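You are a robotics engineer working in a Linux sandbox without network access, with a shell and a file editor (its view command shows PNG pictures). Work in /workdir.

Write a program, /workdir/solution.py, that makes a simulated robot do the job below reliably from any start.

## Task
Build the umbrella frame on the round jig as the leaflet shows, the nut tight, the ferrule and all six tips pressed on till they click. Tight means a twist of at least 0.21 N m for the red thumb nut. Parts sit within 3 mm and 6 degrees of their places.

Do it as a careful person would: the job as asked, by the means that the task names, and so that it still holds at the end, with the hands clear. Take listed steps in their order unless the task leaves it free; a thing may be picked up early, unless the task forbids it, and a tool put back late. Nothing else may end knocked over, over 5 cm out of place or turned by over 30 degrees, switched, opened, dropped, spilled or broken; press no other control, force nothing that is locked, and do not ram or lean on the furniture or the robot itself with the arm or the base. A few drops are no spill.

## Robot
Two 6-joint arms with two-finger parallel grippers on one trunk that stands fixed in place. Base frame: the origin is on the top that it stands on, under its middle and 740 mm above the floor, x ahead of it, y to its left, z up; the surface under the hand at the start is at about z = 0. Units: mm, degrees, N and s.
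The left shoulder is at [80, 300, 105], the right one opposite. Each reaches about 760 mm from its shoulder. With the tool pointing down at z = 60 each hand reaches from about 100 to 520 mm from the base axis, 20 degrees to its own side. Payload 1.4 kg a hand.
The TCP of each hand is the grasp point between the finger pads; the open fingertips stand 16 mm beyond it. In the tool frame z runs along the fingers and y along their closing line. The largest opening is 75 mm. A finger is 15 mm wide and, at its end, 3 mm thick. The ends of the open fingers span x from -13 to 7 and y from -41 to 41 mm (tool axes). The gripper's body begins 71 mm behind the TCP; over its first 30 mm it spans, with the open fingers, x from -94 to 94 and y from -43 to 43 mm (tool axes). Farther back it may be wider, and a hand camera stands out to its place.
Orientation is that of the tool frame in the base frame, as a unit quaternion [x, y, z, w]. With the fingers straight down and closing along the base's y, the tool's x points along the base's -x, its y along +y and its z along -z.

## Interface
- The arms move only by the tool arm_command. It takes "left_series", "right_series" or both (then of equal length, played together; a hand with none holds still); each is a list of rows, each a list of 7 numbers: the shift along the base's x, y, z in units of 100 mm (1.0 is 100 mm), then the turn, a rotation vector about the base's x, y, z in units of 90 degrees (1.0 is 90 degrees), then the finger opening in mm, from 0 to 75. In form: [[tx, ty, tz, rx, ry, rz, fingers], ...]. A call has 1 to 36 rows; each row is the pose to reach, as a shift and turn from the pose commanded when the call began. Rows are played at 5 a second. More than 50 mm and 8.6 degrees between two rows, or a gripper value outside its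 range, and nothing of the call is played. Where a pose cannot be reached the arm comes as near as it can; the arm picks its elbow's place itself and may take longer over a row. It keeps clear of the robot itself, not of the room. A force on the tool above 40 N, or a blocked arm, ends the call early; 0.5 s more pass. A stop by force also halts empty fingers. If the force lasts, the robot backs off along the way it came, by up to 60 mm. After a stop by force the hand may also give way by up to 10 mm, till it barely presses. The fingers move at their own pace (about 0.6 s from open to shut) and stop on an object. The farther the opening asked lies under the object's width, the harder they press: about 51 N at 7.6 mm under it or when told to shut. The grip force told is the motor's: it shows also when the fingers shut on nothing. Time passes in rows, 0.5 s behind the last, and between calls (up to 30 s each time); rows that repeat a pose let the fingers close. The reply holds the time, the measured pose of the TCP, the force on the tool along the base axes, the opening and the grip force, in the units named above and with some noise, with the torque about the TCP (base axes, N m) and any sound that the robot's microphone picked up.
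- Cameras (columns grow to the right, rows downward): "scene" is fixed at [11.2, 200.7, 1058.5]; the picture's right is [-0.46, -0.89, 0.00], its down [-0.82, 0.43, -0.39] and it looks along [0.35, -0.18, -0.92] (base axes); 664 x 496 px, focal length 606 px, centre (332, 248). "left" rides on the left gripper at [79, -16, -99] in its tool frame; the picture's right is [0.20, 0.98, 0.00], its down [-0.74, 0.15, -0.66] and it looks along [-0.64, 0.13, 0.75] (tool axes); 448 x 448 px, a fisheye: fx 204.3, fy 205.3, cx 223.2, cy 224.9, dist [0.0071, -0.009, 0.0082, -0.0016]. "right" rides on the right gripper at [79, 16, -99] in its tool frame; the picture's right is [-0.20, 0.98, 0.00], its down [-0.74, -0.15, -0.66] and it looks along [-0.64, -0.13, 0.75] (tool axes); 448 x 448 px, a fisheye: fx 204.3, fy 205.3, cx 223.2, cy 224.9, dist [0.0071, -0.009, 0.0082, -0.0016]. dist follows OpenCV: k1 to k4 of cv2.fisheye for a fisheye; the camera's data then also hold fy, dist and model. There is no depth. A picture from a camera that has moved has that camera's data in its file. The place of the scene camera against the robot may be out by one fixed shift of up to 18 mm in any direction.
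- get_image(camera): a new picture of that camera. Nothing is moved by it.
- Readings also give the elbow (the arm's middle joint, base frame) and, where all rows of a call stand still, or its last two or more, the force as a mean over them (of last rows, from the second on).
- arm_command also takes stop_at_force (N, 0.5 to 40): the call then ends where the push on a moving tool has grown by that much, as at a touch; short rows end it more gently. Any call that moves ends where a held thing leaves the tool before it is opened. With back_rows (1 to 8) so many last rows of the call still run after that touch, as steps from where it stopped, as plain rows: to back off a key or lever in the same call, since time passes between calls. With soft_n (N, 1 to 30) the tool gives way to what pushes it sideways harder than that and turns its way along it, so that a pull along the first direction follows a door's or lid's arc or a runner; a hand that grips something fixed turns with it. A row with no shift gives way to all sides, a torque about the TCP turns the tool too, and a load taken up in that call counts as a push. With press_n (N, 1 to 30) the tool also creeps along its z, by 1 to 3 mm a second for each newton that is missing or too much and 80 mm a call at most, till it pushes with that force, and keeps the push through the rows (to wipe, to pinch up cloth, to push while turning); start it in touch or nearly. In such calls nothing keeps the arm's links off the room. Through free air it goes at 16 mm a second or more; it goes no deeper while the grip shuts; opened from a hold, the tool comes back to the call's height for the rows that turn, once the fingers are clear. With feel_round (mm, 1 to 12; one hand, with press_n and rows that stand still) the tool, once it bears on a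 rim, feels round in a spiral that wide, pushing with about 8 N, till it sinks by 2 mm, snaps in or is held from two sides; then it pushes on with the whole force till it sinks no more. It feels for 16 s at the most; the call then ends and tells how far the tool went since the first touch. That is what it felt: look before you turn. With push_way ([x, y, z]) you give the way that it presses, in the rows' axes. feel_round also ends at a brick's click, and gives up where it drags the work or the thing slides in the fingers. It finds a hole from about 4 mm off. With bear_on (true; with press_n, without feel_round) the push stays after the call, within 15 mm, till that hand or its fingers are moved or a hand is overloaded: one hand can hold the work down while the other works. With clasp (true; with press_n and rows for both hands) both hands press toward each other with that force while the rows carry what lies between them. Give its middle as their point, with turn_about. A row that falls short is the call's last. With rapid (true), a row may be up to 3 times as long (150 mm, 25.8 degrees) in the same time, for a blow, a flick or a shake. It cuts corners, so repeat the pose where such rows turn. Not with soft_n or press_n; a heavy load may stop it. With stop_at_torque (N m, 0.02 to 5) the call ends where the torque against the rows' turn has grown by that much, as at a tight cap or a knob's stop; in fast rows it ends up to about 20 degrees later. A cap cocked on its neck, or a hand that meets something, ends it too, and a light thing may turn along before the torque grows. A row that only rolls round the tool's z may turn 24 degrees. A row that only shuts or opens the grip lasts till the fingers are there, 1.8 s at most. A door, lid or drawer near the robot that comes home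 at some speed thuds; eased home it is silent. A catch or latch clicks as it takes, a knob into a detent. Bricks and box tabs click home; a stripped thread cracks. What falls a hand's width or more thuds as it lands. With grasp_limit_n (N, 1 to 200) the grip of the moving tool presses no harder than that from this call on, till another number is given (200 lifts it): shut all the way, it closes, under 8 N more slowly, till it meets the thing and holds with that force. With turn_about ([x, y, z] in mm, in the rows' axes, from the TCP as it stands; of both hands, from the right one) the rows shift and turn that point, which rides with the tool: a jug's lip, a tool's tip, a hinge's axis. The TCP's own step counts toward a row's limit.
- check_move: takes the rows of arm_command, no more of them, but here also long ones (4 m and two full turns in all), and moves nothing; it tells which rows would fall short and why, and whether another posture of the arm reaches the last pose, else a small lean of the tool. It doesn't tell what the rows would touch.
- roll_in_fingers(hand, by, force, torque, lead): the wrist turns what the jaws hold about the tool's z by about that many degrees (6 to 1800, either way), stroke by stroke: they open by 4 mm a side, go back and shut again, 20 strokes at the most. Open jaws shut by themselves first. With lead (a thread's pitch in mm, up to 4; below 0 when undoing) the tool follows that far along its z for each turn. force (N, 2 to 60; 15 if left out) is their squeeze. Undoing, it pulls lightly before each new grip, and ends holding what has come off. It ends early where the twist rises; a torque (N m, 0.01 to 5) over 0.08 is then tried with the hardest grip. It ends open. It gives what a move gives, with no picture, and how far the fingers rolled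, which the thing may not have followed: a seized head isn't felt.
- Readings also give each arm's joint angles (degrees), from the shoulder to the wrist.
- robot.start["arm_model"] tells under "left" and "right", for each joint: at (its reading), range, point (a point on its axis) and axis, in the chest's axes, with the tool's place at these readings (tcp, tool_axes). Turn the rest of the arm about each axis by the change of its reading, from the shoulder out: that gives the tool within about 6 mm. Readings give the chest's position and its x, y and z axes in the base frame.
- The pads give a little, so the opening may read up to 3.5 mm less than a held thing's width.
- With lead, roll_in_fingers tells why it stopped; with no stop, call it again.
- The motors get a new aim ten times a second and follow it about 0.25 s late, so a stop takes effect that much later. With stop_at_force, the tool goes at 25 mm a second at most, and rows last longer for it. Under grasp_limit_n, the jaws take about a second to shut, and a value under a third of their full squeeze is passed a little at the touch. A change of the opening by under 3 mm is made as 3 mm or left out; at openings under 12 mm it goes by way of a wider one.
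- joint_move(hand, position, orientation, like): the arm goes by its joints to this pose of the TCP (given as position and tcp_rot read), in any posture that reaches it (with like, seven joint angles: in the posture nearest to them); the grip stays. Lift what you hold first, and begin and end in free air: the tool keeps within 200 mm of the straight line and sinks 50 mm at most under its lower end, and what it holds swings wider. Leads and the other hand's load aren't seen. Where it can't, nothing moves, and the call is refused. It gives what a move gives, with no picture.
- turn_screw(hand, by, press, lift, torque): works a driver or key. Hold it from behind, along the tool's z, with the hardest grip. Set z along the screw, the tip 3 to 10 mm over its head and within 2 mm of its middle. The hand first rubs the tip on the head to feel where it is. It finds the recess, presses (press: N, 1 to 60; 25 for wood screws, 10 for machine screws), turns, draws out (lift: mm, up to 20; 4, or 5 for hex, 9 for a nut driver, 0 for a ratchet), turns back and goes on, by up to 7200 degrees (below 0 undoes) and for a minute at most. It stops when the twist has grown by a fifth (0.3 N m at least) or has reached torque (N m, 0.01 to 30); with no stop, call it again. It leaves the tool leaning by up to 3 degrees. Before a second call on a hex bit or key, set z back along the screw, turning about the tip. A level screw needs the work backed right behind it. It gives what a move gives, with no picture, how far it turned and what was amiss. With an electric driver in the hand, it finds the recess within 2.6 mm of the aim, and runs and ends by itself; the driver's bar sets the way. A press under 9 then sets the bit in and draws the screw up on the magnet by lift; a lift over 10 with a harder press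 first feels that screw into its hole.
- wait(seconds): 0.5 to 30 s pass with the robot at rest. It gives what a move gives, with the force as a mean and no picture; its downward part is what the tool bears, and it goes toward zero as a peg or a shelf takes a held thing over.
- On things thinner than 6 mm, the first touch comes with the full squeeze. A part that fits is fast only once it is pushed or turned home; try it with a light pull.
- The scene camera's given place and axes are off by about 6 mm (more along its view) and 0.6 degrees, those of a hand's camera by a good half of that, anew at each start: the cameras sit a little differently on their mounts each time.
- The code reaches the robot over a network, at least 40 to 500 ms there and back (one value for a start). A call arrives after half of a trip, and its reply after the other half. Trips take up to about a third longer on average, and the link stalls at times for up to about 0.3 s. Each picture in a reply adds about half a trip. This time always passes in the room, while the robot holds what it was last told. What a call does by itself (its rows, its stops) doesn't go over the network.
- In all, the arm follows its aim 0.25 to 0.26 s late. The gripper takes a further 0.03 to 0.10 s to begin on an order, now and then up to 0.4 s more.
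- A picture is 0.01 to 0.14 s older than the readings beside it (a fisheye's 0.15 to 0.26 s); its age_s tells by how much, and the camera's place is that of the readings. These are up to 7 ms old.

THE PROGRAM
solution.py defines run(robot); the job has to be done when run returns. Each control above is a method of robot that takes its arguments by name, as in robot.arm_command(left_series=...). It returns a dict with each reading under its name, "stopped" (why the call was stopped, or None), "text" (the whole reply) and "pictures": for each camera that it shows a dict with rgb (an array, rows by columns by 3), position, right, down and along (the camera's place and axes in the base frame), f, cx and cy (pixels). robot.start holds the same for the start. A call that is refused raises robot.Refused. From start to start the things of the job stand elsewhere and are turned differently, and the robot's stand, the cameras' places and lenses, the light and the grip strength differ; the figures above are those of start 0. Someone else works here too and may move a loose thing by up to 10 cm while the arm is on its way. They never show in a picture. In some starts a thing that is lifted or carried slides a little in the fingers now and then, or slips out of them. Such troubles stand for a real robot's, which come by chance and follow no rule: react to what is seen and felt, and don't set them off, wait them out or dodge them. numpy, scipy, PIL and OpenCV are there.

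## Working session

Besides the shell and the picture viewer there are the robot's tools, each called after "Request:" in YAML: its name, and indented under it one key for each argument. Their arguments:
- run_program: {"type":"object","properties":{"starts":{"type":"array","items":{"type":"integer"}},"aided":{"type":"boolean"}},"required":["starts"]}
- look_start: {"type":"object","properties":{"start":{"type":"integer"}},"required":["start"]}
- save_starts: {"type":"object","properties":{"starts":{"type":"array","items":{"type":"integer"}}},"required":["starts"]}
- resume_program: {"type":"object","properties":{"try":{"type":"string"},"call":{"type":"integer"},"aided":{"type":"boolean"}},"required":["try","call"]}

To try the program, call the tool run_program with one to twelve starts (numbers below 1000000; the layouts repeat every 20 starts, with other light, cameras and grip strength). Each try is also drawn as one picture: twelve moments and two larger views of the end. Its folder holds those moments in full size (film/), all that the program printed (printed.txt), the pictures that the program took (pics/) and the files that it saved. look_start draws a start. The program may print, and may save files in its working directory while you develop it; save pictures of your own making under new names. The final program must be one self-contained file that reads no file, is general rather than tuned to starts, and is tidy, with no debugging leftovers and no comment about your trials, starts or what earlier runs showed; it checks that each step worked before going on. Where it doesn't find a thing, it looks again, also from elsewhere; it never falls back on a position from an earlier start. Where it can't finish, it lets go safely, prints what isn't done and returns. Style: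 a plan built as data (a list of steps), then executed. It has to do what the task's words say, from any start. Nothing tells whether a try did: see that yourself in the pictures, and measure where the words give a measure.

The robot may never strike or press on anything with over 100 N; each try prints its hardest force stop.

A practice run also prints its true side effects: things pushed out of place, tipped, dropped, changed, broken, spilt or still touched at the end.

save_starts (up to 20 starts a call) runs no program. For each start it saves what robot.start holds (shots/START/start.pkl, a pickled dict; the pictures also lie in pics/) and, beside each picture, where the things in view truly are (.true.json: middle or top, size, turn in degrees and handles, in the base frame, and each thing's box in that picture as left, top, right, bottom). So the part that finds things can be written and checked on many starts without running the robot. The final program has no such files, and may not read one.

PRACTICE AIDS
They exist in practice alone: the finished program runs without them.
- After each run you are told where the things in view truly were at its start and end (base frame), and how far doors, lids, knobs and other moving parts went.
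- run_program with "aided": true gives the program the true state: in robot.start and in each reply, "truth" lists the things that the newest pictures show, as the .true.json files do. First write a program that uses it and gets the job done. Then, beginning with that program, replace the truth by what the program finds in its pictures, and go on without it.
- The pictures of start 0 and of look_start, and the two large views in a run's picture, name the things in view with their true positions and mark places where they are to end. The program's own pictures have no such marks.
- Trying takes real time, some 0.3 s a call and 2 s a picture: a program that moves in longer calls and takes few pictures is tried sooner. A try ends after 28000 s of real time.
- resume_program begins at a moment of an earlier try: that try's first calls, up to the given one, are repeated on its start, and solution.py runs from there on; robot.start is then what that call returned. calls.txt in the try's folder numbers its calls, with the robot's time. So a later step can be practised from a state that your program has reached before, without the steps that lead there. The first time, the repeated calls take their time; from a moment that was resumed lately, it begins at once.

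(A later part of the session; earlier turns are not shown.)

Request:
run_program:
  starts: [84,85,86,87,88,89,90,91,92,93,94,95]

```text
start 84: the program ran to its end; ended at 1247 s after 499 calls; force stops 0; side effects: none; picture: runs/050_start84/film.png
truly, at the start (base frame, mm): umbrella shaft middle [434.0, 383.0, 81.0], turned -104.0 degrees; black runner middle [309.0, 79.0, 16.0], turned 150.0 degrees; cream spacer middle [431.0, 117.0, 10.0], turned 18.0 degrees; white crown middle [95.0, 81.0, 8.0], turned -157.0 degrees; black rib middle [242.0, -379.0, 20.0], turned 109.0 degrees; black rib middle [279.0, -370.0, 20.0], turned 109.0 degrees; black rib middle [316.0, -361.0, 20.0], turned 109.0 degrees; black rib middle [350.0, -343.0, 20.0], turned 109.0 degrees; black rib middle [387.0, -334.0, 20.0], turned 109.0 degrees; black rib middle [424.0, -324.0, 20.0], turned 109.0 degrees; black cover middle [175.0, 188.0, 4.0], turned 5.0 degrees; blue washer middle [580.0, 213.0, 4.0], turned -142.0 degrees; yellow tip middle [424.0, 339.0, 16.0], turned -104.0 degrees; yellow tip middle [416.0, 307.0, 16.0], turned -104.0 degrees; yellow tip middle [408.0, 275.0, 16.0], turned -104.0 degrees; yellow tip middle [400.0, 243.0, 16.0], turned -104.0 degrees
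truly, at the end (base frame, mm): umbrella shaft middle [360.0, -50.0, 85.0], turned -150.0 degrees; black runner middle [360.0, -50.0, 62.0], turned 134.0 degrees; cream spacer middle [360.0, -51.0, 88.0], turned -12.0 degrees; white crown middle [360.0, -50.0, 106.0], turned -90.0 degrees; black rib middle [431.0, -8.0, 109.0], turned 26.0 degrees; black rib middle [359.0, 32.0, 109.0], turned 99.0 degrees; black rib middle [289.0, -9.0, 109.0], turned 164.0 degrees; black rib middle [350.0, -343.0, 20.0], turned 170.0 degrees; black rib middle [387.0, -334.0, 20.0], turned 135.0 degrees; black rib middle [386.0, -130.0, 14.0], turned 78.0 degrees; black cover middle [175.0, 188.0, 4.0], turned 5.0 degrees; blue washer middle [580.0, 213.0, 4.0], turned -142.0 degrees; yellow tip middle [424.0, 339.0, 16.0], turned -104.0 degrees; yellow tip middle [416.0, 307.0, 16.0], turned -104.0 degrees; yellow tip middle [408.0, 275.0, 16.0], turned -104.0 degrees; yellow tip middle [400.0, 243.0, 16.0], turned -104.0 degrees
['rib', 'tip', 'cover']
DROPPED rib [303. -83. 204.]
rib 4: the rib 4 did not stay in its place
rib 4: the rib was not found
rib 4: the rib was not found
rib 4: the rib was not found
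rib 4: the rib was not found
Not done: rib 4, rib 5, rib 6, cover, washer, nut, nut tight, ferrule, ferrule home, tip 1, tip 2, tip 3, tip 4, tip 5, tip 6, ribs straight
real 1131 cpu 377

start 85: the program ran to its end; ended at 1808 s after 946 calls; force stops 0; side effects: none; picture: runs/050_start85/film.png
truly, at the start (base frame, mm): umbrella shaft middle [455.0, 350.0, 81.0], turned -93.0 degrees; black runner middle [181.0, -78.0, 16.0], turned -119.0 degrees; cream spacer middle [230.0, 142.0, 10.0], turned 14.0 degrees; white crown middle [337.0, 315.0, 8.0], turned -171.0 degrees; black rib middle [282.0, -259.0, 20.0], turned 64.0 degrees; black rib middle [315.0, -278.0, 20.0], turned 64.0 degrees; black rib middle [348.0, -298.0, 20.0], turned 64.0 degrees; black rib middle [385.0, -309.0, 20.0], turned 64.0 degrees; black rib middle [418.0, -328.0, 20.0], turned 64.0 degrees; black rib middle [451.0, -347.0, 20.0], turned 64.0 degrees; black cover middle [298.0, 155.0, 4.0], turned -118.0 degrees; blue washer middle [526.0, 259.0, 4.0], turned -25.0 degrees; yellow tip middle [454.0, 305.0, 16.0], turned -93.0 degrees; yellow tip middle [452.0, 272.0, 16.0], turned -93.0 degrees; yellow tip middle [450.0, 240.0, 16.0], turned -93.0 degrees; yellow tip middle [448.0, 207.0, 16.0], turned -93.0 degrees
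truly, at the end (base frame, mm): black runner middle [360.0, -49.0, 62.0], turned -180.0 degrees; cream spacer middle [360.0, -50.0, 88.0], turned -2.0 degrees; white crown middle [360.0, -50.0, 106.0], turned 150.0 degrees; black rib middle [360.0, 32.0, 109.0], turned 92.0 degrees; black rib middle [289.0, -8.0, 109.0], turned 162.0 degrees; black rib middle [289.0, -91.0, 109.0], turned -138.0 degrees; black rib middle [361.0, -132.0, 109.0], turned -92.0 degrees; black rib middle [431.0, -90.0, 109.0], turned -43.0 degrees; black rib middle [431.0, -9.0, 109.0], turned 18.0 degrees; black cover middle [361.0, -50.0, 118.0], turned -135.0 degrees; blue washer middle [359.0, -50.0, 126.0], turned -77.0 degrees; yellow tip middle [489.0, 23.0, 109.0], turned -61.0 degrees; yellow tip middle [489.0, -123.0, 109.0], turned -120.0 degrees; yellow tip middle [360.0, 99.0, 109.0], turned 0.0 degrees; yellow tip middle [231.0, 25.0, 109.0], turned -121.0 degrees; yellow tip middle [361.0, -198.0, 109.0], turned -178.0 degrees
['rib', 'tip', 'washer']
DROPPED rib [ 285. -161.  153.]
rib 3: the rib 3 did not stay in its place
DROPPED washer [510. 161. 152.]
washer: the washer did not stay in its place
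DROPPED tip [493. 172.  84.]
tip 1: the held thing left the tool
tip 5: no grip serves for the tip 5
The umbrella frame is built.
real 1932 cpu 203

start 86: the program ran to its end; ended at 1894 s after 1148 calls; force stops 0; side effects: none; picture: runs/050_start86/film.png
truly, at the start (base frame, mm): umbrella shaft middle [378.0, 367.0, 81.0], turned -80.0 degrees; black runner middle [424.0, 449.0, 16.0], turned -42.0 degrees; cream spacer middle [195.0, 182.0, 10.0], turned -30.0 degrees; white crown middle [121.0, 174.0, 8.0], turned -106.0 degrees; black rib middle [254.0, -286.0, 20.0], turned 91.0 degrees; black rib middle [292.0, -289.0, 20.0], turned 91.0 degrees; black rib middle [330.0, -291.0, 20.0], turned 91.0 degrees; black rib middle [368.0, -284.0, 20.0], turned 91.0 degrees; black rib middle [406.0, -286.0, 20.0], turned 91.0 degrees; black rib middle [444.0, -288.0, 20.0], turned 91.0 degrees; black cover middle [270.0, 227.0, 4.0], turned -159.0 degrees; blue washer middle [460.0, 46.0, 4.0], turned -160.0 degrees; yellow tip middle [387.0, 323.0, 16.0], turned -80.0 degrees; yellow tip middle [393.0, 291.0, 16.0], turned -80.0 degrees; yellow tip middle [399.0, 258.0, 16.0], turned -80.0 degrees; yellow tip middle [405.0, 226.0, 16.0], turned -80.0 degrees
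truly, at the end (base frame, mm): umbrella shaft middle [360.0, -50.0, 85.0], turned -150.0 degrees; black runner middle [360.0, -50.0, 62.0], turned -118.0 degrees; cream spacer middle [360.0, -49.0, 88.0], turned -76.0 degrees; white crown middle [360.0, -50.0, 106.0], turned 90.0 degrees; black rib middle [289.0, -9.0, 109.0], turned 142.0 degrees; black rib middle [360.0, 32.0, 109.0], turned 117.0 degrees; black rib middle [290.0, -93.0, 109.0], turned -179.0 degrees; black rib middle [168.0, 32.0, 4.0], turned -20.0 degrees; black rib middle [431.0, -9.0, 109.0], turned 59.0 degrees; black rib middle [360.0, -132.0, 109.0], turned -113.0 degrees; black cover middle [270.0, 227.0, 4.0], turned -159.0 degrees; blue washer middle [460.0, 46.0, 4.0], turned -160.0 degrees; yellow tip middle [387.0, 323.0, 16.0], turned -80.0 degrees; yellow tip middle [393.0, 291.0, 16.0], turned -80.0 degrees; yellow tip middle [399.0, 258.0, 16.0], turned -80.0 degrees; yellow tip middle [405.0, 226.0, 16.0], turned -80.0 degrees
['rib', 'tip', 'nut']
crown: the right arm was stopped: row 6 (row 6: the arm would meet the robot's body; short by 4.0 mm and 0.0 degrees)
DROPPED rib [ 392. -263.  121.]
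rib 5: the rib 5 did not stay in its place
rib 5: the right arm cannot reach along its way
rib 5: the rib does not show in the hand
rib 5: the rib does not go on
rib 6: the rib does not go on
rib 6: the rib does not go on
rib 6: the rib does not go on
rib 6: the rib does not go on
rib 6: the rib does not go on
Not done: rib 6, cover, washer, nut, nut tight, ferrule, ferrule home, tip 1, tip 2, tip 3, tip 4, tip 5, tip 6, ribs straight
real 1909 cpu 277

start 87: the program ran to its end; ended at 622 s after 338 calls; force stops 0; side effects: none; picture: runs/050_start87/film.png
truly, at the start (base frame, mm): umbrella shaft middle [454.0, 326.0, 81.0], turned -91.0 degrees; black runner middle [614.0, 314.0, 16.0], turned -87.0 degrees; cream spacer middle [366.0, 81.0, 10.0], turned -85.0 degrees; white crown middle [228.0, 137.0, 8.0], turned -34.0 degrees; black rib middle [269.0, -308.0, 20.0], turned 89.0 degrees; black rib middle [307.0, -311.0, 20.0], turned 89.0 degrees; black rib middle [345.0, -315.0, 20.0], turned 89.0 degrees; black rib middle [383.0, -309.0, 20.0], turned 89.0 degrees; black rib middle [421.0, -313.0, 20.0], turned 89.0 degrees; black rib middle [459.0, -316.0, 20.0], turned 89.0 degrees; black cover middle [312.0, 328.0, 4.0], turned -117.0 degrees; blue washer middle [192.0, -137.0, 4.0], turned -168.0 degrees; yellow tip middle [455.0, 281.0, 16.0], turned -91.0 degrees; yellow tip middle [454.0, 248.0, 16.0], turned -91.0 degrees; yellow tip middle [453.0, 215.0, 16.0], turned -91.0 degrees; yellow tip middle [453.0, 182.0, 16.0], turned -91.0 degrees
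truly, at the end (base frame, mm): umbrella shaft middle [360.0, -50.0, 85.0], turned -150.0 degrees; black runner middle [359.0, -50.0, 62.0], turned -148.0 degrees; cream spacer middle [361.0, -50.0, 88.0], turned -53.0 degrees; white crown middle [360.0, -50.0, 106.0], turned -30.0 degrees; black rib middle [431.0, -8.0, 109.0], turned 29.0 degrees; black rib middle [360.0, 32.0, 109.0], turned 96.0 degrees; black rib middle [289.0, -9.0, 109.0], turned 157.0 degrees; black rib middle [304.0, -167.0, 12.0], turned 63.0 degrees; black rib middle [289.0, -91.0, 109.0], turned -149.0 degrees; black rib middle [360.0, -132.0, 109.0], turned -96.0 degrees; black cover middle [312.0, 328.0, 4.0], turned -117.0 degrees; blue washer middle [192.0, -137.0, 4.0], turned -168.0 degrees; yellow tip middle [454.0, 281.0, 16.0], turned -91.0 degrees; yellow tip middle [453.0, 248.0, 16.0], turned -91.0 degrees; yellow tip middle [453.0, 215.0, 16.0], turned -91.0 degrees; yellow tip middle [453.0, 182.0, 16.0], turned -91.0 degrees
['rib', 'tip', 'ferrule']
DROPPED rib [ 344. -121.  190.]
rib 4: the rib 4 did not stay in its place
rib 6: no grip serves for the rib 6
rib 6: no grip serves for the rib 6
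rib 6: no grip serves for the rib 6
rib 6: no grip serves for the rib 6
rib 6: no grip serves for the rib 6
Not done: rib 6, cover, washer, nut, nut tight, ferrule, ferrule home, tip 1, tip 2, tip 3, tip 4, tip 5, tip 6, ribs straight
real 596 cpu 77

start 88: the program ran to its end; ended at 2042 s after 1007 calls; force stops 0; side effects: none; picture: runs/050_start88/film.png
truly, at the start (base frame, mm): umbrella shaft middle [436.0, 387.0, 81.0], turned -98.0 degrees; black runner middle [173.0, 245.0, 16.0], turned 6.0 degrees; cream spacer middle [345.0, 274.0, 10.0], turned -59.0 degrees; white crown middle [194.0, 73.0, 8.0], turned 48.0 degrees; black rib middle [292.0, -410.0, 20.0], turned 121.0 degrees; black rib middle [326.0, -393.0, 20.0], turned 121.0 degrees; black rib middle [360.0, -376.0, 20.0], turned 121.0 degrees; black rib middle [390.0, -351.0, 20.0], turned 121.0 degrees; black rib middle [424.0, -334.0, 20.0], turned 121.0 degrees; black rib middle [458.0, -317.0, 20.0], turned 121.0 degrees; black cover middle [448.0, 82.0, 4.0], turned 76.0 degrees; blue washer middle [632.0, 252.0, 4.0], turned 115.0 degrees; yellow tip middle [431.0, 342.0, 16.0], turned -98.0 degrees; yellow tip middle [426.0, 309.0, 16.0], turned -98.0 degrees; yellow tip middle [422.0, 277.0, 16.0], turned -98.0 degrees; yellow tip middle [418.0, 244.0, 16.0], turned -98.0 degrees
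truly, at the end (base frame, mm): umbrella shaft middle [360.0, -50.0, 85.0], turned -148.0 degrees; black runner middle [360.0, -50.0, 62.0], turned -50.0 degrees; cream spacer middle [360.0, -50.0, 88.0], turned -35.0 degrees; white crown middle [360.0, -50.0, 106.0], turned 29.0 degrees; black rib middle [431.0, -9.0, 109.0], turned 20.0 degrees; black rib middle [360.0, 32.0, 109.0], turned 100.0 degrees; black rib middle [289.0, -9.0, 109.0], turned 162.0 degrees; black rib middle [289.0, -90.0, 109.0], turned -137.0 degrees; black rib middle [360.0, -132.0, 109.0], turned -107.0 degrees; black rib middle [431.0, -91.0, 109.0], turned -42.0 degrees; black cover middle [360.0, -50.0, 118.0], turned 90.0 degrees; blue washer middle [359.0, -50.0, 126.0], turned -80.0 degrees; yellow tip middle [360.0, -198.0, 109.0], turned -180.0 degrees; yellow tip middle [231.0, 24.0, 109.0], turned 61.0 degrees; yellow tip middle [489.0, -124.0, 109.0], turned -120.0 degrees; yellow tip middle [488.0, 25.0, 109.0], turned -59.0 degrees
['spacer', 'tip']
DROPPED spacer [406.  89. 164.]
spacer: the spacer did not stay in its place
DROPPED tip [395. 167.  90.]
tip 2: the held thing left the tool
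The umbrella frame is built.
real 2179 cpu 196

start 89: the program ran to its end; ended at 668 s after 336 calls; force stops 0; side effects: none; picture: runs/050_start89/film.png
truly, at the start (base frame, mm): umbrella shaft middle [450.0, 328.0, 81.0], turned -90.0 degrees; black runner middle [168.0, -178.0, 16.0], turned 56.0 degrees; cream spacer middle [281.0, 242.0, 10.0], turned 117.0 degrees; black rib middle [159.0, -440.0, 20.0], turned 106.0 degrees; black rib middle [196.0, -432.0, 20.0], turned 106.0 degrees; black rib middle [233.0, -425.0, 20.0], turned 106.0 degrees; black rib middle [268.0, -409.0, 20.0], turned 106.0 degrees; black rib middle [306.0, -402.0, 20.0], turned 106.0 degrees; black rib middle [343.0, -394.0, 20.0], turned 106.0 degrees; black cover middle [349.0, 229.0, 4.0], turned -129.0 degrees; yellow tip middle [451.0, 283.0, 16.0], turned -90.0 degrees; yellow tip middle [451.0, 250.0, 16.0], turned -90.0 degrees; yellow tip middle [451.0, 217.0, 16.0], turned -90.0 degrees; yellow tip middle [451.0, 184.0, 16.0], turned -90.0 degrees; yellow tip middle [450.0, 151.0, 16.0], turned -90.0 degrees; yellow tip middle [450.0, 118.0, 16.0], turned -90.0 degrees
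truly, at the end (base frame, mm): umbrella shaft middle [310.0, -100.0, 85.0], turned -149.0 degrees; black runner middle [64.0, -19.0, 16.0], turned 116.0 degrees; cream spacer middle [281.0, 242.0, 10.0], turned 117.0 degrees; black rib middle [159.0, -440.0, 20.0], turned 106.0 degrees; black rib middle [196.0, -432.0, 20.0], turned 106.0 degrees; black rib middle [233.0, -425.0, 20.0], turned 106.0 degrees; black rib middle [268.0, -409.0, 20.0], turned 106.0 degrees; black rib middle [306.0, -402.0, 20.0], turned 106.0 degrees; black rib middle [343.0, -394.0, 20.0], turned 106.0 degrees; black cover middle [349.0, 229.0, 4.0], turned -129.0 degrees; blue washer middle [226.0, 167.0, 4.0], turned -110.0 degrees; yellow tip middle [450.0, 283.0, 16.0], turned -90.0 degrees; yellow tip middle [450.0, 250.0, 16.0], turned -90.0 degrees; yellow tip middle [450.0, 217.0, 16.0], turned -90.0 degrees; yellow tip middle [450.0, 184.0, 16.0], turned -90.0 degrees; yellow tip middle [450.0, 151.0, 16.0], turned -90.0 degrees
['runner', 'rib']
DROPPED runner [233. -91. 246.]
runner: the runner did not stay in its place
runner: the runner was not found
runner: the runner was not found
runner: the runner was not found
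runner: the runner was not found
Not done: runner, spacer, crown, room for the ribs, rib 1, rib 2, rib 3, rib 4, rib 5, rib 6, cover, washer, nut, nut tight, ferrule, ferrule home, tip 1, tip 2, tip 3, tip 4, tip 5, tip 6, ribs straight
real 519 cpu 52

start 90: the program ran to its end; ended at 2469 s after 1078 calls; force stops 0; side effects: none; picture: runs/050_start90/film.png
truly, at the start (base frame, mm): umbrella shaft middle [372.0, 376.0, 81.0], turned -79.0 degrees; black runner middle [396.0, 78.0, 16.0], turned 26.0 degrees; cream spacer middle [453.0, -65.0, 10.0], turned 118.0 degrees; white crown middle [191.0, 363.0, 8.0], turned -92.0 degrees; black rib middle [218.0, -340.0, 20.0], turned 119.0 degrees; black rib middle [253.0, -324.0, 20.0], turned 119.0 degrees; black rib middle [287.0, -309.0, 20.0], turned 119.0 degrees; black rib middle [318.0, -285.0, 20.0], turned 119.0 degrees; black rib middle [352.0, -269.0, 20.0], turned 119.0 degrees; black rib middle [387.0, -254.0, 20.0], turned 119.0 degrees; black cover middle [192.0, 95.0, 4.0], turned 16.0 degrees; blue washer middle [47.0, 78.0, 4.0], turned 26.0 degrees; yellow tip middle [381.0, 332.0, 16.0], turned -79.0 degrees; yellow tip middle [387.0, 299.0, 16.0], turned -79.0 degrees; yellow tip middle [394.0, 267.0, 16.0], turned -79.0 degrees; yellow tip middle [400.0, 235.0, 16.0], turned -79.0 degrees
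truly, at the end (base frame, mm): black runner middle [310.0, -50.0, 62.0], turned 14.0 degrees; white crown middle [310.0, -50.0, 106.0], turned -151.0 degrees; black rib middle [381.0, -9.0, 109.0], turned 42.0 degrees; black rib middle [310.0, 32.0, 109.0], turned 103.0 degrees; black rib middle [239.0, -9.0, 109.0], turned 150.0 degrees; black rib middle [309.0, -132.0, 109.0], turned -101.0 degrees; black rib middle [381.0, -92.0, 109.0], turned -30.0 degrees; black rib middle [239.0, -91.0, 109.0], turned -162.0 degrees; black cover middle [310.0, -50.0, 118.0], turned 30.0 degrees; blue washer middle [310.0, -50.0, 126.0], turned 44.0 degrees; yellow tip middle [438.0, 25.0, 109.0], turned -59.0 degrees; yellow tip middle [309.0, 98.0, 109.0], turned -179.0 degrees; yellow tip middle [181.0, 24.0, 109.0], turned 61.0 degrees; yellow tip middle [181.0, -124.0, 109.0], turned 120.0 degrees; yellow tip middle [308.0, -199.0, 109.0], turned 179.0 degrees; yellow tip middle [438.0, -126.0, 109.0], turned -121.0 degrees
['crown', 'tip', 'ferrule']
DROPPED crown [357. 152. 177.]
crown: the crown did not stay in its place
rib 3: the right arm was stopped: row 4 (row 4: the arm would meet the other arm; short by 10.0 mm and 0.0 degrees)
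DROPPED ferrule [349.  -2. 195.]
ferrule: the held thing left the tool
DROPPED tip [349. 222.  97.]
tip 2: the held thing left the tool
tip 2: the tip does not go on
The umbrella frame is built.
real 2635 cpu 262

start 91: the program ran to its end; ended at 195 s after 101 calls; force stops 0; side effects: none; picture: runs/050_start91/film.png
truly, at the start (base frame, mm): umbrella shaft middle [361.0, 350.0, 81.0], turned -85.0 degrees; black runner middle [463.0, -9.0, 16.0], turned -24.0 degrees; cream spacer middle [386.0, 51.0, 10.0], turned 24.0 degrees; white crown middle [462.0, 110.0, 8.0], turned -2.0 degrees; black rib middle [283.0, -338.0, 20.0], turned 85.0 degrees; black rib middle [321.0, -344.0, 20.0], turned 85.0 degrees; black rib middle [359.0, -351.0, 20.0], turned 85.0 degrees; black rib middle [397.0, -348.0, 20.0], turned 85.0 degrees; black rib middle [434.0, -354.0, 20.0], turned 85.0 degrees; black rib middle [472.0, -361.0, 20.0], turned 85.0 degrees; black cover middle [139.0, -137.0, 4.0], turned 157.0 degrees; blue washer middle [286.0, 203.0, 4.0], turned -28.0 degrees; yellow tip middle [366.0, 305.0, 16.0], turned -85.0 degrees; yellow tip middle [369.0, 272.0, 16.0], turned -85.0 degrees; yellow tip middle [372.0, 239.0, 16.0], turned -85.0 degrees; yellow tip middle [374.0, 206.0, 16.0], turned -85.0 degrees
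truly, at the end (base frame, mm): umbrella shaft middle [420.0, 69.0, 8.0], turned -96.0 degrees; black runner middle [470.0, -10.0, 16.0], turned -37.0 degrees; white crown middle [461.0, 113.0, 8.0], turned -6.0 degrees; black rib middle [283.0, -338.0, 20.0], turned 85.0 degrees; black rib middle [321.0, -344.0, 20.0], turned 85.0 degrees; black rib middle [359.0, -351.0, 20.0], turned 85.0 degrees; black rib middle [397.0, -348.0, 20.0], turned 85.0 degrees; black rib middle [434.0, -354.0, 20.0], turned 85.0 degrees; black rib middle [472.0, -361.0, 20.0], turned 85.0 degrees; black cover middle [139.0, -137.0, 4.0], turned 157.0 degrees; blue washer middle [286.0, 203.0, 4.0], turned -28.0 degrees; yellow tip middle [365.0, 305.0, 16.0], turned -85.0 degrees; yellow tip middle [368.0, 272.0, 16.0], turned -85.0 degrees; yellow tip middle [371.0, 239.0, 16.0], turned -85.0 degrees; yellow tip middle [374.0, 206.0, 16.0], turned -85.0 degrees; yellow tip middle [377.0, 173.0, 16.0], turned -85.0 degrees
['shaft', 'rib']
DROPPED shaft [385. -52. 153.]
shaft: the shaft did not stay in its place
shaft: the shaft is not where it was seen
shaft: the shaft is not where it was seen
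shaft: the shaft is not where it was seen
shaft: the shaft is not where it was seen
Not done: shaft, runner, spacer, crown, room for the ribs, rib 1, rib 2, rib 3, rib 4, rib 5, rib 6, cover, washer, nut, nut tight, ferrule, ferrule home, tip 1, tip 2, tip 3, tip 4, tip 5, tip 6, ribs straight
real 260 cpu 29

start 92: the program ran to its end; ended at 710 s after 371 calls; force stops 0; side effects: none; picture: runs/050_start92/film.png
truly, at the start (base frame, mm): umbrella shaft middle [405.0, 315.0, 81.0], turned -97.0 degrees; black runner middle [204.0, -19.0, 16.0], turned -97.0 degrees; cream spacer middle [224.0, 180.0, 10.0], turned 168.0 degrees; white crown middle [458.0, 454.0, 8.0], turned 104.0 degrees; black rib middle [212.0, -204.0, 20.0], turned 75.0 degrees; black rib middle [248.0, -216.0, 20.0], turned 75.0 degrees; black rib middle [284.0, -229.0, 20.0], turned 75.0 degrees; black rib middle [322.0, -233.0, 20.0], turned 75.0 degrees; black rib middle [358.0, -245.0, 20.0], turned 75.0 degrees; black rib middle [394.0, -258.0, 20.0], turned 75.0 degrees; black cover middle [590.0, 237.0, 4.0], turned 71.0 degrees; blue washer middle [305.0, 200.0, 4.0], turned -131.0 degrees; yellow tip middle [401.0, 270.0, 16.0], turned -97.0 degrees; yellow tip middle [397.0, 238.0, 16.0], turned -97.0 degrees; yellow tip middle [393.0, 205.0, 16.0], turned -97.0 degrees; yellow tip middle [389.0, 172.0, 16.0], turned -97.0 degrees
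truly, at the end (base frame, mm): umbrella shaft middle [360.0, -50.0, 85.0], turned -150.0 degrees; black runner middle [360.0, -50.0, 62.0], turned -141.0 degrees; cream spacer middle [270.0, 164.0, 10.0], turned 75.0 degrees; white crown middle [458.0, 454.0, 8.0], turned 104.0 degrees; black rib middle [212.0, -204.0, 20.0], turned 75.0 degrees; black rib middle [248.0, -216.0, 20.0], turned 75.0 degrees; black rib middle [284.0, -229.0, 20.0], turned 75.0 degrees; black rib middle [322.0, -233.0, 20.0], turned 75.0 degrees; black rib middle [358.0, -245.0, 20.0], turned 75.0 degrees; black rib middle [394.0, -258.0, 20.0], turned 75.0 degrees; black cover middle [590.0, 237.0, 4.0], turned 71.0 degrees; blue washer middle [305.0, 200.0, 4.0], turned -131.0 degrees; yellow tip middle [400.0, 271.0, 16.0], turned -96.0 degrees; yellow tip middle [396.0, 238.0, 16.0], turned -96.0 degrees; yellow tip middle [392.0, 205.0, 16.0], turned -96.0 degrees; yellow tip middle [389.0, 172.0, 16.0], turned -96.0 degrees
['spacer', 'rib', 'nut']
DROPPED spacer [238. 175.  89.]
spacer: the spacer did not stay in its place
spacer: the spacer was not found
spacer: the spacer was not found
spacer: the spacer was not found
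spacer: the spacer was not found
Not done: spacer, crown, room for the ribs, rib 1, rib 2, rib 3, rib 4, rib 5, rib 6, cover, washer, nut, nut tight, ferrule, ferrule home, tip 1, tip 2, tip 3, tip 4, tip 5, tip 6, ribs straight
real 545 cpu 48

start 93: the program ran to its end; ended at 2507 s after 1092 calls; force stops 0; side effects: none; picture: runs/050_start93/film.png
truly, at the start (base frame, mm): umbrella shaft middle [478.0, 363.0, 81.0], turned -95.0 degrees; black runner middle [429.0, 66.0, 16.0], turned -73.0 degrees; cream spacer middle [253.0, 117.0, 10.0], turned -75.0 degrees; white crown middle [630.0, 206.0, 8.0], turned 85.0 degrees; black rib middle [291.0, -249.0, 20.0], turned 92.0 degrees; black rib middle [329.0, -251.0, 20.0], turned 92.0 degrees; black rib middle [367.0, -252.0, 20.0], turned 92.0 degrees; black rib middle [405.0, -245.0, 20.0], turned 92.0 degrees; black rib middle [443.0, -247.0, 20.0], turned 92.0 degrees; black rib middle [481.0, -249.0, 20.0], turned 92.0 degrees; black cover middle [317.0, 195.0, 4.0], turned 76.0 degrees; blue washer middle [375.0, 407.0, 4.0], turned 83.0 degrees; yellow tip middle [476.0, 318.0, 16.0], turned -94.0 degrees; yellow tip middle [474.0, 285.0, 16.0], turned -94.0 degrees; yellow tip middle [472.0, 252.0, 16.0], turned -94.0 degrees; yellow tip middle [469.0, 219.0, 16.0], turned -94.0 degrees
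truly, at the end (base frame, mm): black runner middle [360.0, -50.0, 62.0], turned -58.0 degrees; white crown middle [359.0, -50.0, 106.0], turned 29.0 degrees; black rib middle [288.0, -8.0, 109.0], turned 150.0 degrees; black rib middle [360.0, 33.0, 109.0], turned 79.0 degrees; black rib middle [359.0, -131.0, 109.0], turned 63.0 degrees; black rib middle [430.0, -91.0, 109.0], turned 148.0 degrees; black rib middle [288.0, -90.0, 109.0], turned -146.0 degrees; black rib middle [430.0, -9.0, 109.0], turned -121.0 degrees; black cover middle [359.0, -49.0, 118.0], turned 60.0 degrees; blue washer middle [359.0, -50.0, 126.0], turned 29.0 degrees; yellow tip middle [230.0, -123.0, 109.0], turned 120.0 degrees; yellow tip middle [361.0, 99.0, 109.0], turned -1.0 degrees; yellow tip middle [489.0, 23.0, 109.0], turned -61.0 degrees; yellow tip middle [360.0, -198.0, 109.0], turned 0.0 degrees; yellow tip middle [231.0, 26.0, 109.0], turned 61.0 degrees; yellow tip middle [487.0, -125.0, 109.0], turned -121.0 degrees
['tip', 'tip', 'ferrule']
DROPPED ferrule [214. -11. 137.]
room for the ribs: the held thing left the tool
DROPPED tip [204. 117.  73.]
tip 3: the held thing left the tool
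DROPPED tip [231.  66. 125.]
tip 3: the held thing left the tool
tip 4: no grip serves for the tip 4
tip 4: the right arm was stopped: row 5 (row 5: the arm would meet the other arm; short by 5.0 mm and 1.0 degrees)
tip 6: the tip does not go on
The umbrella frame is built.
real 2566 cpu 250

start 94: the program ran to its end; ended at 1578 s after 661 calls; force stops 0; side effects: none; picture: runs/050_start94/film.png
truly, at the start (base frame, mm): umbrella shaft middle [454.0, 277.0, 81.0], turned -89.0 degrees; black runner middle [112.0, 146.0, 16.0], turned -175.0 degrees; cream spacer middle [348.0, 256.0, 10.0], turned 91.0 degrees; white crown middle [338.0, 178.0, 8.0], turned -172.0 degrees; black rib middle [225.0, -385.0, 20.0], turned 113.0 degrees; black rib middle [261.0, -373.0, 20.0], turned 113.0 degrees; black rib middle [297.0, -360.0, 20.0], turned 113.0 degrees; black rib middle [330.0, -340.0, 20.0], turned 113.0 degrees; black rib middle [366.0, -328.0, 20.0], turned 113.0 degrees; black rib middle [402.0, -315.0, 20.0], turned 113.0 degrees; black cover middle [468.0, 403.0, 4.0], turned 21.0 degrees; blue washer middle [197.0, -94.0, 4.0], turned 81.0 degrees; yellow tip middle [456.0, 232.0, 16.0], turned -89.0 degrees; yellow tip middle [457.0, 199.0, 16.0], turned -89.0 degrees; yellow tip middle [457.0, 166.0, 16.0], turned -89.0 degrees; yellow tip middle [458.0, 133.0, 16.0], turned -89.0 degrees
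truly, at the end (base frame, mm): umbrella shaft middle [360.0, -50.0, 85.0], turned -150.0 degrees; black runner middle [360.0, -50.0, 62.0], turned 109.0 degrees; cream spacer middle [360.0, -51.0, 88.0], turned 48.0 degrees; white crown middle [360.0, -50.0, 106.0], turned 149.0 degrees; black rib middle [423.0, 21.0, 14.0], turned -158.0 degrees; black rib middle [432.0, -10.0, 109.0], turned 16.0 degrees; black rib middle [361.0, 32.0, 109.0], turned 87.0 degrees; black rib middle [289.0, -8.0, 109.0], turned 160.0 degrees; black rib middle [359.0, -132.0, 109.0], turned -87.0 degrees; black rib middle [289.0, -90.0, 109.0], turned -136.0 degrees; black cover middle [468.0, 403.0, 4.0], turned 21.0 degrees; blue washer middle [197.0, -94.0, 4.0], turned 81.0 degrees; yellow tip middle [455.0, 232.0, 16.0], turned -89.0 degrees; yellow tip middle [456.0, 199.0, 16.0], turned -89.0 degrees; yellow tip middle [457.0, 166.0, 16.0], turned -89.0 degrees; yellow tip middle [458.0, 133.0, 16.0], turned -88.0 degrees
['rib', 'rib', 'tip']
DROPPED tip [360. 121.  97.]
room for the ribs: the held thing left the tool
DROPPED rib [417. -25. 348.]
rib 1: the rib 1 did not stay in its place
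DROPPED rib [ 305. -312.   87.]
rib 2: the rib 2 did not stay in its place
rib 6: no grip serves for the rib 6
rib 6: the rib was not found
rib 6: the rib was not found
rib 6: the rib was not found
rib 6: the rib was not found
Not done: rib 6, cover, washer, nut, nut tight, ferrule, ferrule home, tip 1, tip 2, tip 3, tip 4, tip 5, tip 6, ribs straight
real 1345 cpu 406

start 95: the program ran to its end; ended at 665 s after 318 calls; force stops 0; side effects: none; picture: runs/050_start95/film.png
truly, at the start (base frame, mm): umbrella shaft middle [450.0, 295.0, 81.0], turned -90.0 degrees; black runner middle [284.0, 265.0, 16.0], turned -115.0 degrees; cream spacer middle [219.0, -106.0, 10.0], turned -125.0 degrees; white crown middle [288.0, 77.0, 8.0], turned -113.0 degrees; black rib middle [210.0, -385.0, 20.0], turned 88.0 degrees; black rib middle [248.0, -389.0, 20.0], turned 88.0 degrees; black rib middle [285.0, -393.0, 20.0], turned 88.0 degrees; black rib middle [324.0, -389.0, 20.0], turned 88.0 degrees; black rib middle [362.0, -393.0, 20.0], turned 88.0 degrees; black rib middle [399.0, -397.0, 20.0], turned 88.0 degrees; black cover middle [181.0, 124.0, 4.0], turned 106.0 degrees; blue washer middle [535.0, 242.0, 4.0], turned -71.0 degrees; yellow tip middle [451.0, 250.0, 16.0], turned -90.0 degrees; yellow tip middle [451.0, 217.0, 16.0], turned -90.0 degrees; yellow tip middle [451.0, 184.0, 16.0], turned -90.0 degrees; yellow tip middle [451.0, 151.0, 16.0], turned -90.0 degrees
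truly, at the end (base frame, mm): umbrella shaft middle [360.0, -100.0, 85.0], turned -150.0 degrees; black runner middle [409.0, -30.0, 28.0], turned -57.0 degrees; cream spacer middle [219.0, -106.0, 10.0], turned -125.0 degrees; white crown middle [288.0, 77.0, 8.0], turned -113.0 degrees; black rib middle [210.0, -385.0, 20.0], turned 88.0 degrees; black rib middle [248.0, -389.0, 20.0], turned 88.0 degrees; black rib middle [285.0, -393.0, 20.0], turned 88.0 degrees; black rib middle [324.0, -389.0, 20.0], turned 88.0 degrees; black rib middle [362.0, -393.0, 20.0], turned 88.0 degrees; black rib middle [399.0, -397.0, 20.0], turned 88.0 degrees; black cover middle [181.0, 124.0, 4.0], turned 106.0 degrees; blue washer middle [535.0, 242.0, 4.0], turned -71.0 degrees; yellow tip middle [451.0, 250.0, 16.0], turned -90.0 degrees; yellow tip middle [451.0, 217.0, 16.0], turned -90.0 degrees; yellow tip middle [451.0, 184.0, 16.0], turned -90.0 degrees; yellow tip middle [451.0, 151.0, 16.0], turned -90.0 degrees
['crown', 'runner']
DROPPED runner [378. -30. 216.]
runner: the runner did not stay in its place
runner: the runner was not found
runner: the runner was not found
runner: the runner was not found
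runner: the runner was not found
Not done: runner, spacer, crown, room for the ribs, rib 1, rib 2, rib 3, rib 4, rib 5, rib 6, cover, washer, nut, nut tight, ferrule, ferrule home, tip 1, tip 2, tip 3, tip 4, tip 5, tip 6, ribs straight
real 500 cpu 43
```

```bash
cd /workdir; for n in 85 88 90 93; do echo -n "$n: "; grep -A6 "^take tip" runs/050_start$n/say.txt | grep "low\|miss" | sed 's/.*miss .*width/w/; s/ F.*//; s/low//' | tr '\n' ' ' | sed 's/  */ /g'; echo; done; awk '/^DONE tip 1/,/^DONE tip 2/' runs/050_start90/say.txt | grep -v "^  [0-9]*\.0 " | cut -c1-150; awk '/^DONE tip 5/,/^DONE tip 6/' runs/050_start93/say.txt | grep -v "^  [0-9]*\.0 " | cut -c1-150
```

```text
85:  -0.6 w 10.2 0.8 w 10.2 0.7 w 10.9 -0.1 w 10.2 0.7 w 10.2 -0.7 w 10.2 0.8 w 10.2 -0.5 w 10.2 1.3 w 10.2 0.7 w 10.2 
88:  0.6 w 10.2 0.5 w 10.0 0.3 w 10.4 -2.3 2.0 w 10.0 1.4 w 10.4 0.8 w 10.2 0.3 w 10.2 0.5 w 25.6 -1.1 w 10.4 
90:  0.5 w 10.3 1.0 w 10.3 1.3 w 10.0 -1.1 w 10.3 1.1 w 10.0 0.3 w 10.0 0.8 w 10.3 0.6 w 10.0 2.0 w 10.0 
93:  1.2 w 10.2 -1.4 0.4 w 10.2 0.4 w 10.2 0.3 w 10.2 0.5 w 10.2 0.7 w 10.2 0.8 w 10.2 1.1 w 10.2 -0.2 w 10.2 -3.0 1.3 w 9.9 0.8 w 10.2 -0.5 w 10.2 -0.1 w 10.2 0.5 w 10.2 1.9 w 10.2 
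DONE tip 1 663 1573.8
take tip left 665 match 1 [ 0.   1.4 -0.4 -0.   0.   0. ]
  top 0.2 [-0.6, 0.7, 2.0]
  low 1.0
  miss [-0.6  0.3  0.9] width 10.3 F [-3.0, 0.1, 0.1]
DROPPED tip [348.88 221.8   97.  ]
SETBACK tip 2 675 the held thing left the tool
take tip left 708 match 1 [ 0.3 -0.9  4.7 -3.3 -0.   0. ]
  top 0.4 [-0.8, 0.5, 4.0]
  low 1.3
  miss [ 0.8 -0.1  1.2] width 10.0 F [-0.9, 0.1, 0.6]
  witness 80 0.97 -> 0.41 30 [34. 35. 62. 61. 70. 92.] [ 69. -19. 166.]
  first tilt 61 [ 65. -25. 151.   8. 133. -50.]
  SLID [-2.6  0.   3.1  0.  -1.3  0. ] 0.50 0.70
  watch 719 77 68 62 97 3 91 0 0 93 94 [ 4.5  0.8 12.9  1.1 -0.2  1.1] inhand [ 0.4 -0.1 -0.7  0. ] 
  watch 722 83 63 81 95 11 92 0 0 95 97 [ 0.4 -0.4  3.4  0.  -0.   0.2] inhand [-0.1 -0.1 -0.3  0.1] 
  enter [ 0.5 -1.9  0.1 -1.4 -1.6 -0.6] [0.4, 3.1, 0.4] ['snap']
  watch 725 83 61 77 93 0 91 0 0 96 94 [ 2.8  1.1  2.8 -1.7 -0.6 -0.5] inhand [ 0.5 -0.1 -0.5 -0.9] 
  watch 728 83 55 45 95 3 93 0 0 93 95 [-1.8 -1.4  2.6 -0.6 -1.2 -0.2] inhand [-0.1  0.  -0.4  0.3] 
  watch 731 94 53 44 96 0 94 0 0 96 93 [ 2.2  0.9  3.9  0.3  1.3 -0.1] inhand [ 0.4 -0.1 -0.4 -0.4] 
  watch 735 84 67 53 94 15 94 0 0 95 94 [ 1.6  0.   3.4  0.1 -0.3 -0.2] inhand [-0.5 -0.   0.8 -0.9] 
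  enter [-1.8 -0.8 -1.5 -1.1 -0.8 -0.9] [0.1, 2.4, 0.0] ['snap']
  watch 741 77 75 12 93 0 96 0 0 94 94 [-3.4 -0.7  1.1 -2.1 -1.4 -0.9] inhand [ 0.3 -0.  -0.4 -0.2] 
  watch 744 100 61 88 95 15 94 0 0 94 96 [-0.9 -2.   4.   1.6 -0.5  0. ] inhand [ 0.4 -0.1 -0.4 -0.2] 
  watch 747 83 60 86 94 0 94 0 0 96 96 [-1.5  0.5  2.7 -0.6  0.4 -0. ] inhand [ 0.   0.  -0.5  0.2] 
  enter [-0.7 -2.1  1.  -1.5 -1.7 -1. ] [1.2, 0.9, -0.3] ['snap']
  watch 752 83 70 76 97 11 96 0 0 96 95 [-0.1  0.2  2.6 -1.7 -1.2 -1. ] inhand [ 0.6 -0.1 -0.4 -1. ] 
  watch 755 83 58 25 94 0 93 0 0 96 94 [-1.7 -2.6  2.  -0.   0.1 -0.5] inhand [-0.1  0.  -0.2 -0.1] 
  watch 758 83 65 69 97 3 94 0 0 94 95 [ 0.1  0.5  5.3  0.  -0.3  0.3] inhand [-0.1 -0.  -0.3  0.3] 
  enter [ 0.1 -1.2  0.5 -1.5 -1.7 -0.3] [-0.3, 3.6, -0.5] ['snap']
  watch 761 82 69 77 95 18 95 0 0 94 96 [ 2.3  1.6  2.9 -2.4 -0.9 -0.2] inhand [ 0.5  0.1 -0.6 -0.2] 
  watch 764 83 60 62 100 3 94 0 0 94 95 [-1.5 -1.9  2.4  0.2 -0.6 -0.1] inhand [ 0.2 -0.  -0.3 -0.1] 
  watch 767 100 63 70 98 0 96 0 0 93 97 [4.6 1.5 2.3 0.6 0.9 0. ] inhand [ 0.2 -0.2  0.  -0.7] 
  watch 770 77 57 65 100 3 95 0 0 92 96 [-0.7 -1.1  2.6 -0.5 -0.5  0.1] inhand [-0.   0.  -0.2 -0.1] 
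  enter [ 0.2 -1.4  0.4 -1.3 -1.6 -0.9] [-0.2, 2.9, -0.7] ['snap']
  watch 774 77 70 76 95 15 95 0 0 95 95 [-0.5  0.3  3.1 -1.9 -1.9 -0.6] inhand [ 0.7 -0.  -0.9 -0.1] 
  watch 777 83 58 95 97 0 97 0 0 95 96 [-1.1 -1.8  2.7  0.6  0.9 -0.4] inhand [ 0.5 -0.  -0.6 -0.2] 
  enter [-0.7 -2.   1.1 -1.7 -1.5 -1.1] [0.1, 5.8, -1.3] ['snap']
  watch 782 88 73 71 94 7 95 0 0 97 96 [-0.9  0.   2.8 -2.6 -1.7 -0.7] inhand [ 0.8 -0.  -0.5 -0.8] 
  watch 785 94 62 86 97 3 95 0 0 95 94 [-0.6 -0.9  2.9 -0.2 -0.4  0.1] inhand [ 0.5 -0.2 -0.9  0.5] 
  enter [ 0.7 -0.2  1.9 -1.5 -1.6 -0.8] [1.1, 2.4, 2.5] ['snap']
  watch 789 77 75 63 94 7 94 0 0 96 96 [ 2.9  2.4  2.6 -2.1 -0.5 -0.7] inhand [ 0.5 -0.  -0.5 -0.4] 
  watch 792 83 57 12 96 0 97 0 0 95 96 [-3.  -2.4  3.1  0.3 -1.  -0.2] inhand [ 0.6 -0.1 -0.9  0.2] 
  SLID [-1.7 -0.  -0.9  0.   4.7  0.1] 0.65 0.70
  watch 795 50 72 66 96 7 97 0 0 94 96 [ 1.  -2.1  0.8 -1.5 -0.9 -0.1] inhand [-0.3 -0.   0.2 -2.5] 
  enter [ 0.9 -2.  -1.2 -1.4 -1.1 -0.3] [1.3, 3.0, -0.5] ['snap']
  watch 799 40 73 63 97 15 94 0 0 94 95 [ 1.   0.3  0.2 -2.6 -1.4 -0.3] inhand [-0.3 -0.1  0.3 -2.5] 
SETBACK tip 2 799 the tip does not go on
  SLID [ 1.1  0.1  1.6 -0.1 -1.7 -0.1] 0.76 0.82
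  set down [ 1.5 -0.2  0.1 -0.5  0.1 -0.1] [-0.8, -0.1, 0.5]
take tip left 821 match 1 [ 0.1 -1.5 -1.  -1.2 -0.   0. ]
  top 1.0 [1.6, 1.2, 3.4]
  low -1.1
  miss [ 0.2 -0.4 -1.1] width 10.3 F [0.7, -0.3, 0.8]
  witness 80 0.91 -> 0.33 23 [ 58.  -8. 111.  31. 123.  43.] [-127. -115.   80.]
  first tilt 28 [ 11.  10. 105.  76.  64. 100.]
  watch 832 94 90 95 98 96 98 0 0 94 91 [ 3.2 -2.4 17.3  1.  -2.4  0. ] inhand [-0.2 -0.2  0.7 -2.3] 
  watch 835 88 99 95 98 86 98 0 0 93 91 [ 0.4 -0.5  4.1 -0.7  1.9 -0.3] inhand [-1.  -0.3  0.7 -0.2] 
  enter [ 0.6  0.2 -4.3 -0.9  1.5 -0.1] [-0.5, 2.1, 0.4] ['snap']
  watch 838 94 96 90 96 96 95 0 0 92 91 [ 0.3 -0.1 -2.7 -0.6  0.4 -0. ] inhand [-0.6 -0.3  0.6 -0.9] 
  after 846 1.00 52 [-0.2 -0.4  0.1  0.2 -0.4 -0. ]
DONE tip 2 847 1939.6
DONE tip 5 927 2134.8
take tip right 929 match 1 [ -0.  -10.7  -5.5   2.2   0.   -0. ]
  top 2.9 [-1.0, -1.2, 2.2]
  low -0.1
  miss [-0.1 -1.2 -0.2] width 10.2 F [-0.5, 0.3, 1.0]
  SLID [-7.5  0.2 14.8 -0.  -0.4 -0.1] 0.66 0.73
  set down [ 1.1  1.1 -0.7 -0.   0.1  0. ] [-0.2, 0.3, 0.4]
take tip right 945 match 1 [ 0.1 -3.8  2.4 -2.2 -0.   0. ]
  top 0.5 [-1.4, -1.3, 5.2]
  low 0.5
  miss [-0.1 -0.6  0.5] width 10.2 F [-0.5, -0.6, -0.3]
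  witness 80 0.88 -> 0.29 7 [25. 53. 41. 66. 63. 76.] [-30.  86. 127.]
  first tilt 60 [-0. 29. 96. 23. 37. 44.]
  watch 958 66 85 91 94 0 88 0 0 92 87 [ 2.4 -3.  17.8 -1.9  1.4 -1.3] inhand [0.1 0.1 0.7 2.3] 
  watch 961 72 77 83 91 0 91 0 0 97 88 [ 0.3  1.8  3.6  0.1 -0.1  0.2] inhand [ 0.8  0.3 -0.3  1.9] 
  enter [ 0.4  0.1  0.5  1.1 -1.4 -0.1] [2.7, -1.4, -0.7] ['snap']
  watch 965 64 73 80 78 0 43 0 0 96 90 [-0.1 -0.3  2.4  1.8 -2.2 -0.3] inhand [ 0.2  0.3 -0.6  1.1] 
  SLID [ 1.1 -0.   2.5  0.   1.2 -0.1] 0.68 0.78
  watch 968 69 61 99 91 0 91 0 0 93 89 [ 0.3 -0.7  3.3 -0.3 -1.1  2.1] inhand [-0.   0.  -0.   0.2] 
  enter [-0.2 -0.7  0.9  1.5 -1.7 -0.1] [3.1, -1.8, 0.0] ['snap']
  watch 972 71 79 83 90 0 90 0 0 93 86 [-0.2 -0.2  3.9  1.2 -1.  -1.7] inhand [-0.9  0.2 -1.8  0.2] 
  watch 975 78 76 92 94 0 85 0 0 93 89 [ 0.7  0.7  3.  -0.7  0.5  0.2] inhand [-0.4  0.2  0.   1.3] 
  enter [-0.7  0.1  1.6  0.9 -1.3  0.3] [2.5, -1.9, -0.2] ['snap']
  watch 980 75 76 81 79 0 91 0 0 94 86 [-1.5  0.3  1.6  0.7 -1.7  0.1] inhand [-0.   0.3 -2.6  1.1] 
  SLID [ 0.6  0.3 -1.5 -0.1  3.8  0.1] 0.46 0.73
  watch 983 74 69 84 91 0 91 0 0 96 88 [-0.8 -0.6  3.5 -0.6 -0.1  1.7] inhand [ 0.6  0.2 -0.6 -1.7] 
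  enter [-1.5 -0.3  1.   1.4 -2.1  0.1] [3.6, -1.1, -0.5] ['snap']
  watch 987 69 75 84 91 0 90 0 0 95 87 [-1.   0.7  3.9  2.5 -2.4 -1.6] inhand [-0.2  0.1 -1.2 -3.3] 
  SLID [ 0.2  0.1 -1.4 -0.  -4.5  0.1] 0.71 0.79
  watch 990 73 72 84 92 0 91 0 0 96 89 [ 1.2 -0.1  3.   0.4  0.   0.2] inhand [-0.1  0.1 -0.3  1. ] 
  enter [ 0.7 -1.2  1.7  1.7 -1.8  0.2] [2.6, -1.2, -1.2] ['snap']
  watch 993 82 78 69 74 0 81 0 0 93 87 [ 1.2  0.1  0.8  1.9 -2.5  0.1] inhand [ 0.   0.  -0.1  0.1] 
  watch 996 75 78 95 91 0 88 0 0 89 89 [-1.4 -1.5  3.8 -1.   0.6  1.6] inhand [-1.5 -0.2  1.4  1.2] 
  enter [-1.6 -0.3  2.3  1.1 -1.9  0.3] [3.6, -1.4, 0.2] ['snap']
  watch 1000 72 73 78 91 0 91 0 0 97 88 [-2.  -0.2  3.6  1.1 -1.5 -1.3] inhand [-0.8  0.  -0.2  1.3] 
  watch 1003 66 80 83 94 0 91 0 0 94 89 [ 0.9  0.2  3.8  0.3 -0.1 -0.5] inhand [-1.2  0.  -0.1  1.6] 
  enter [-0.1 -0.2  2.2  1.6 -1.8  0.2] [4.0, -2.1, -0.5] ['snap']
  watch 1007 83 73 69 81 0 33 0 0 97 88 [-0.8  1.1  0.1  1.1 -2.7  0.2] inhand [-0.5  0.1 -0.1  1.2] 
  watch 1010 74 76 87 90 0 90 0 0 96 87 [-0.8 -0.9  3.2  0.2  0.1 -0.2] inhand [-0.4  0.1  0.1  1. ] 
  enter [-0.1 -1.4  1.5  0.7 -1.6  0.1] [3.9, -1.1, 0.4] ['snap']
  watch 1014 77 77 84 92 0 91 0 0 96 87 [ 0.2 -1.3  3.5  0.1 -1.4  0.1] inhand [-0.5  0.1 -0.6  1.2] 
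SETBACK tip 6 1014 the tip does not go on
  SLID [  1.4  -0.2   0.7   0.1 -19.6  -0.1] 0.69 0.76
  set down [-2.9 -0.3 -0.3  0.1  0.1  0.2] [-0.3, -0.4, 4.8]
take tip right 1039 match 1 [-0.1  0.4  0.   0.3 -0.  -0. ]
  top 0.6 [0.1, -0.8, 6.7]
  low 1.9
  miss [ 0.3 -0.   1.9] width 10.2 F [1.6, 0.4, 0.8]
  witness 80 0.91 -> 0.46 30 [ 34.  26.  64.  41.  68. -62.] [  2. 220. 131.]
  first tilt 23 [17. 28. 73. 56. 92. 50.]
  watch 1050 98 81 97 77 0 70 0 0 87 88 [ 2.1 -2.1 13.6 -0.1  1.5  0.7] inhand [-0.2  0.3 -0.4  0.8] 
  watch 1053 98 79 97 80 0 72 0 0 92 86 [ 0.6 -0.9  3.9  0.3 -1.1 -0.2] inhand [ 0.2  0.2 -0.7 -0.7] 
  enter [-1.2  0.1 -4.   0.5 -1.1  0.4] [2.4, -0.1, 1.5] ['snap']
  watch 1057 98 81 97 75 0 84 0 0 96 87 [-0.2  0.1 -3.7  0.8 -1.   0.6] inhand [ 0.3  0.2 -0.8 -0.9] 
  after 1066 0.95 57 [ 0.3  0.1 -1.9  0.4 -0.5 -0. ]
DONE tip 6 1067 2442.6
```

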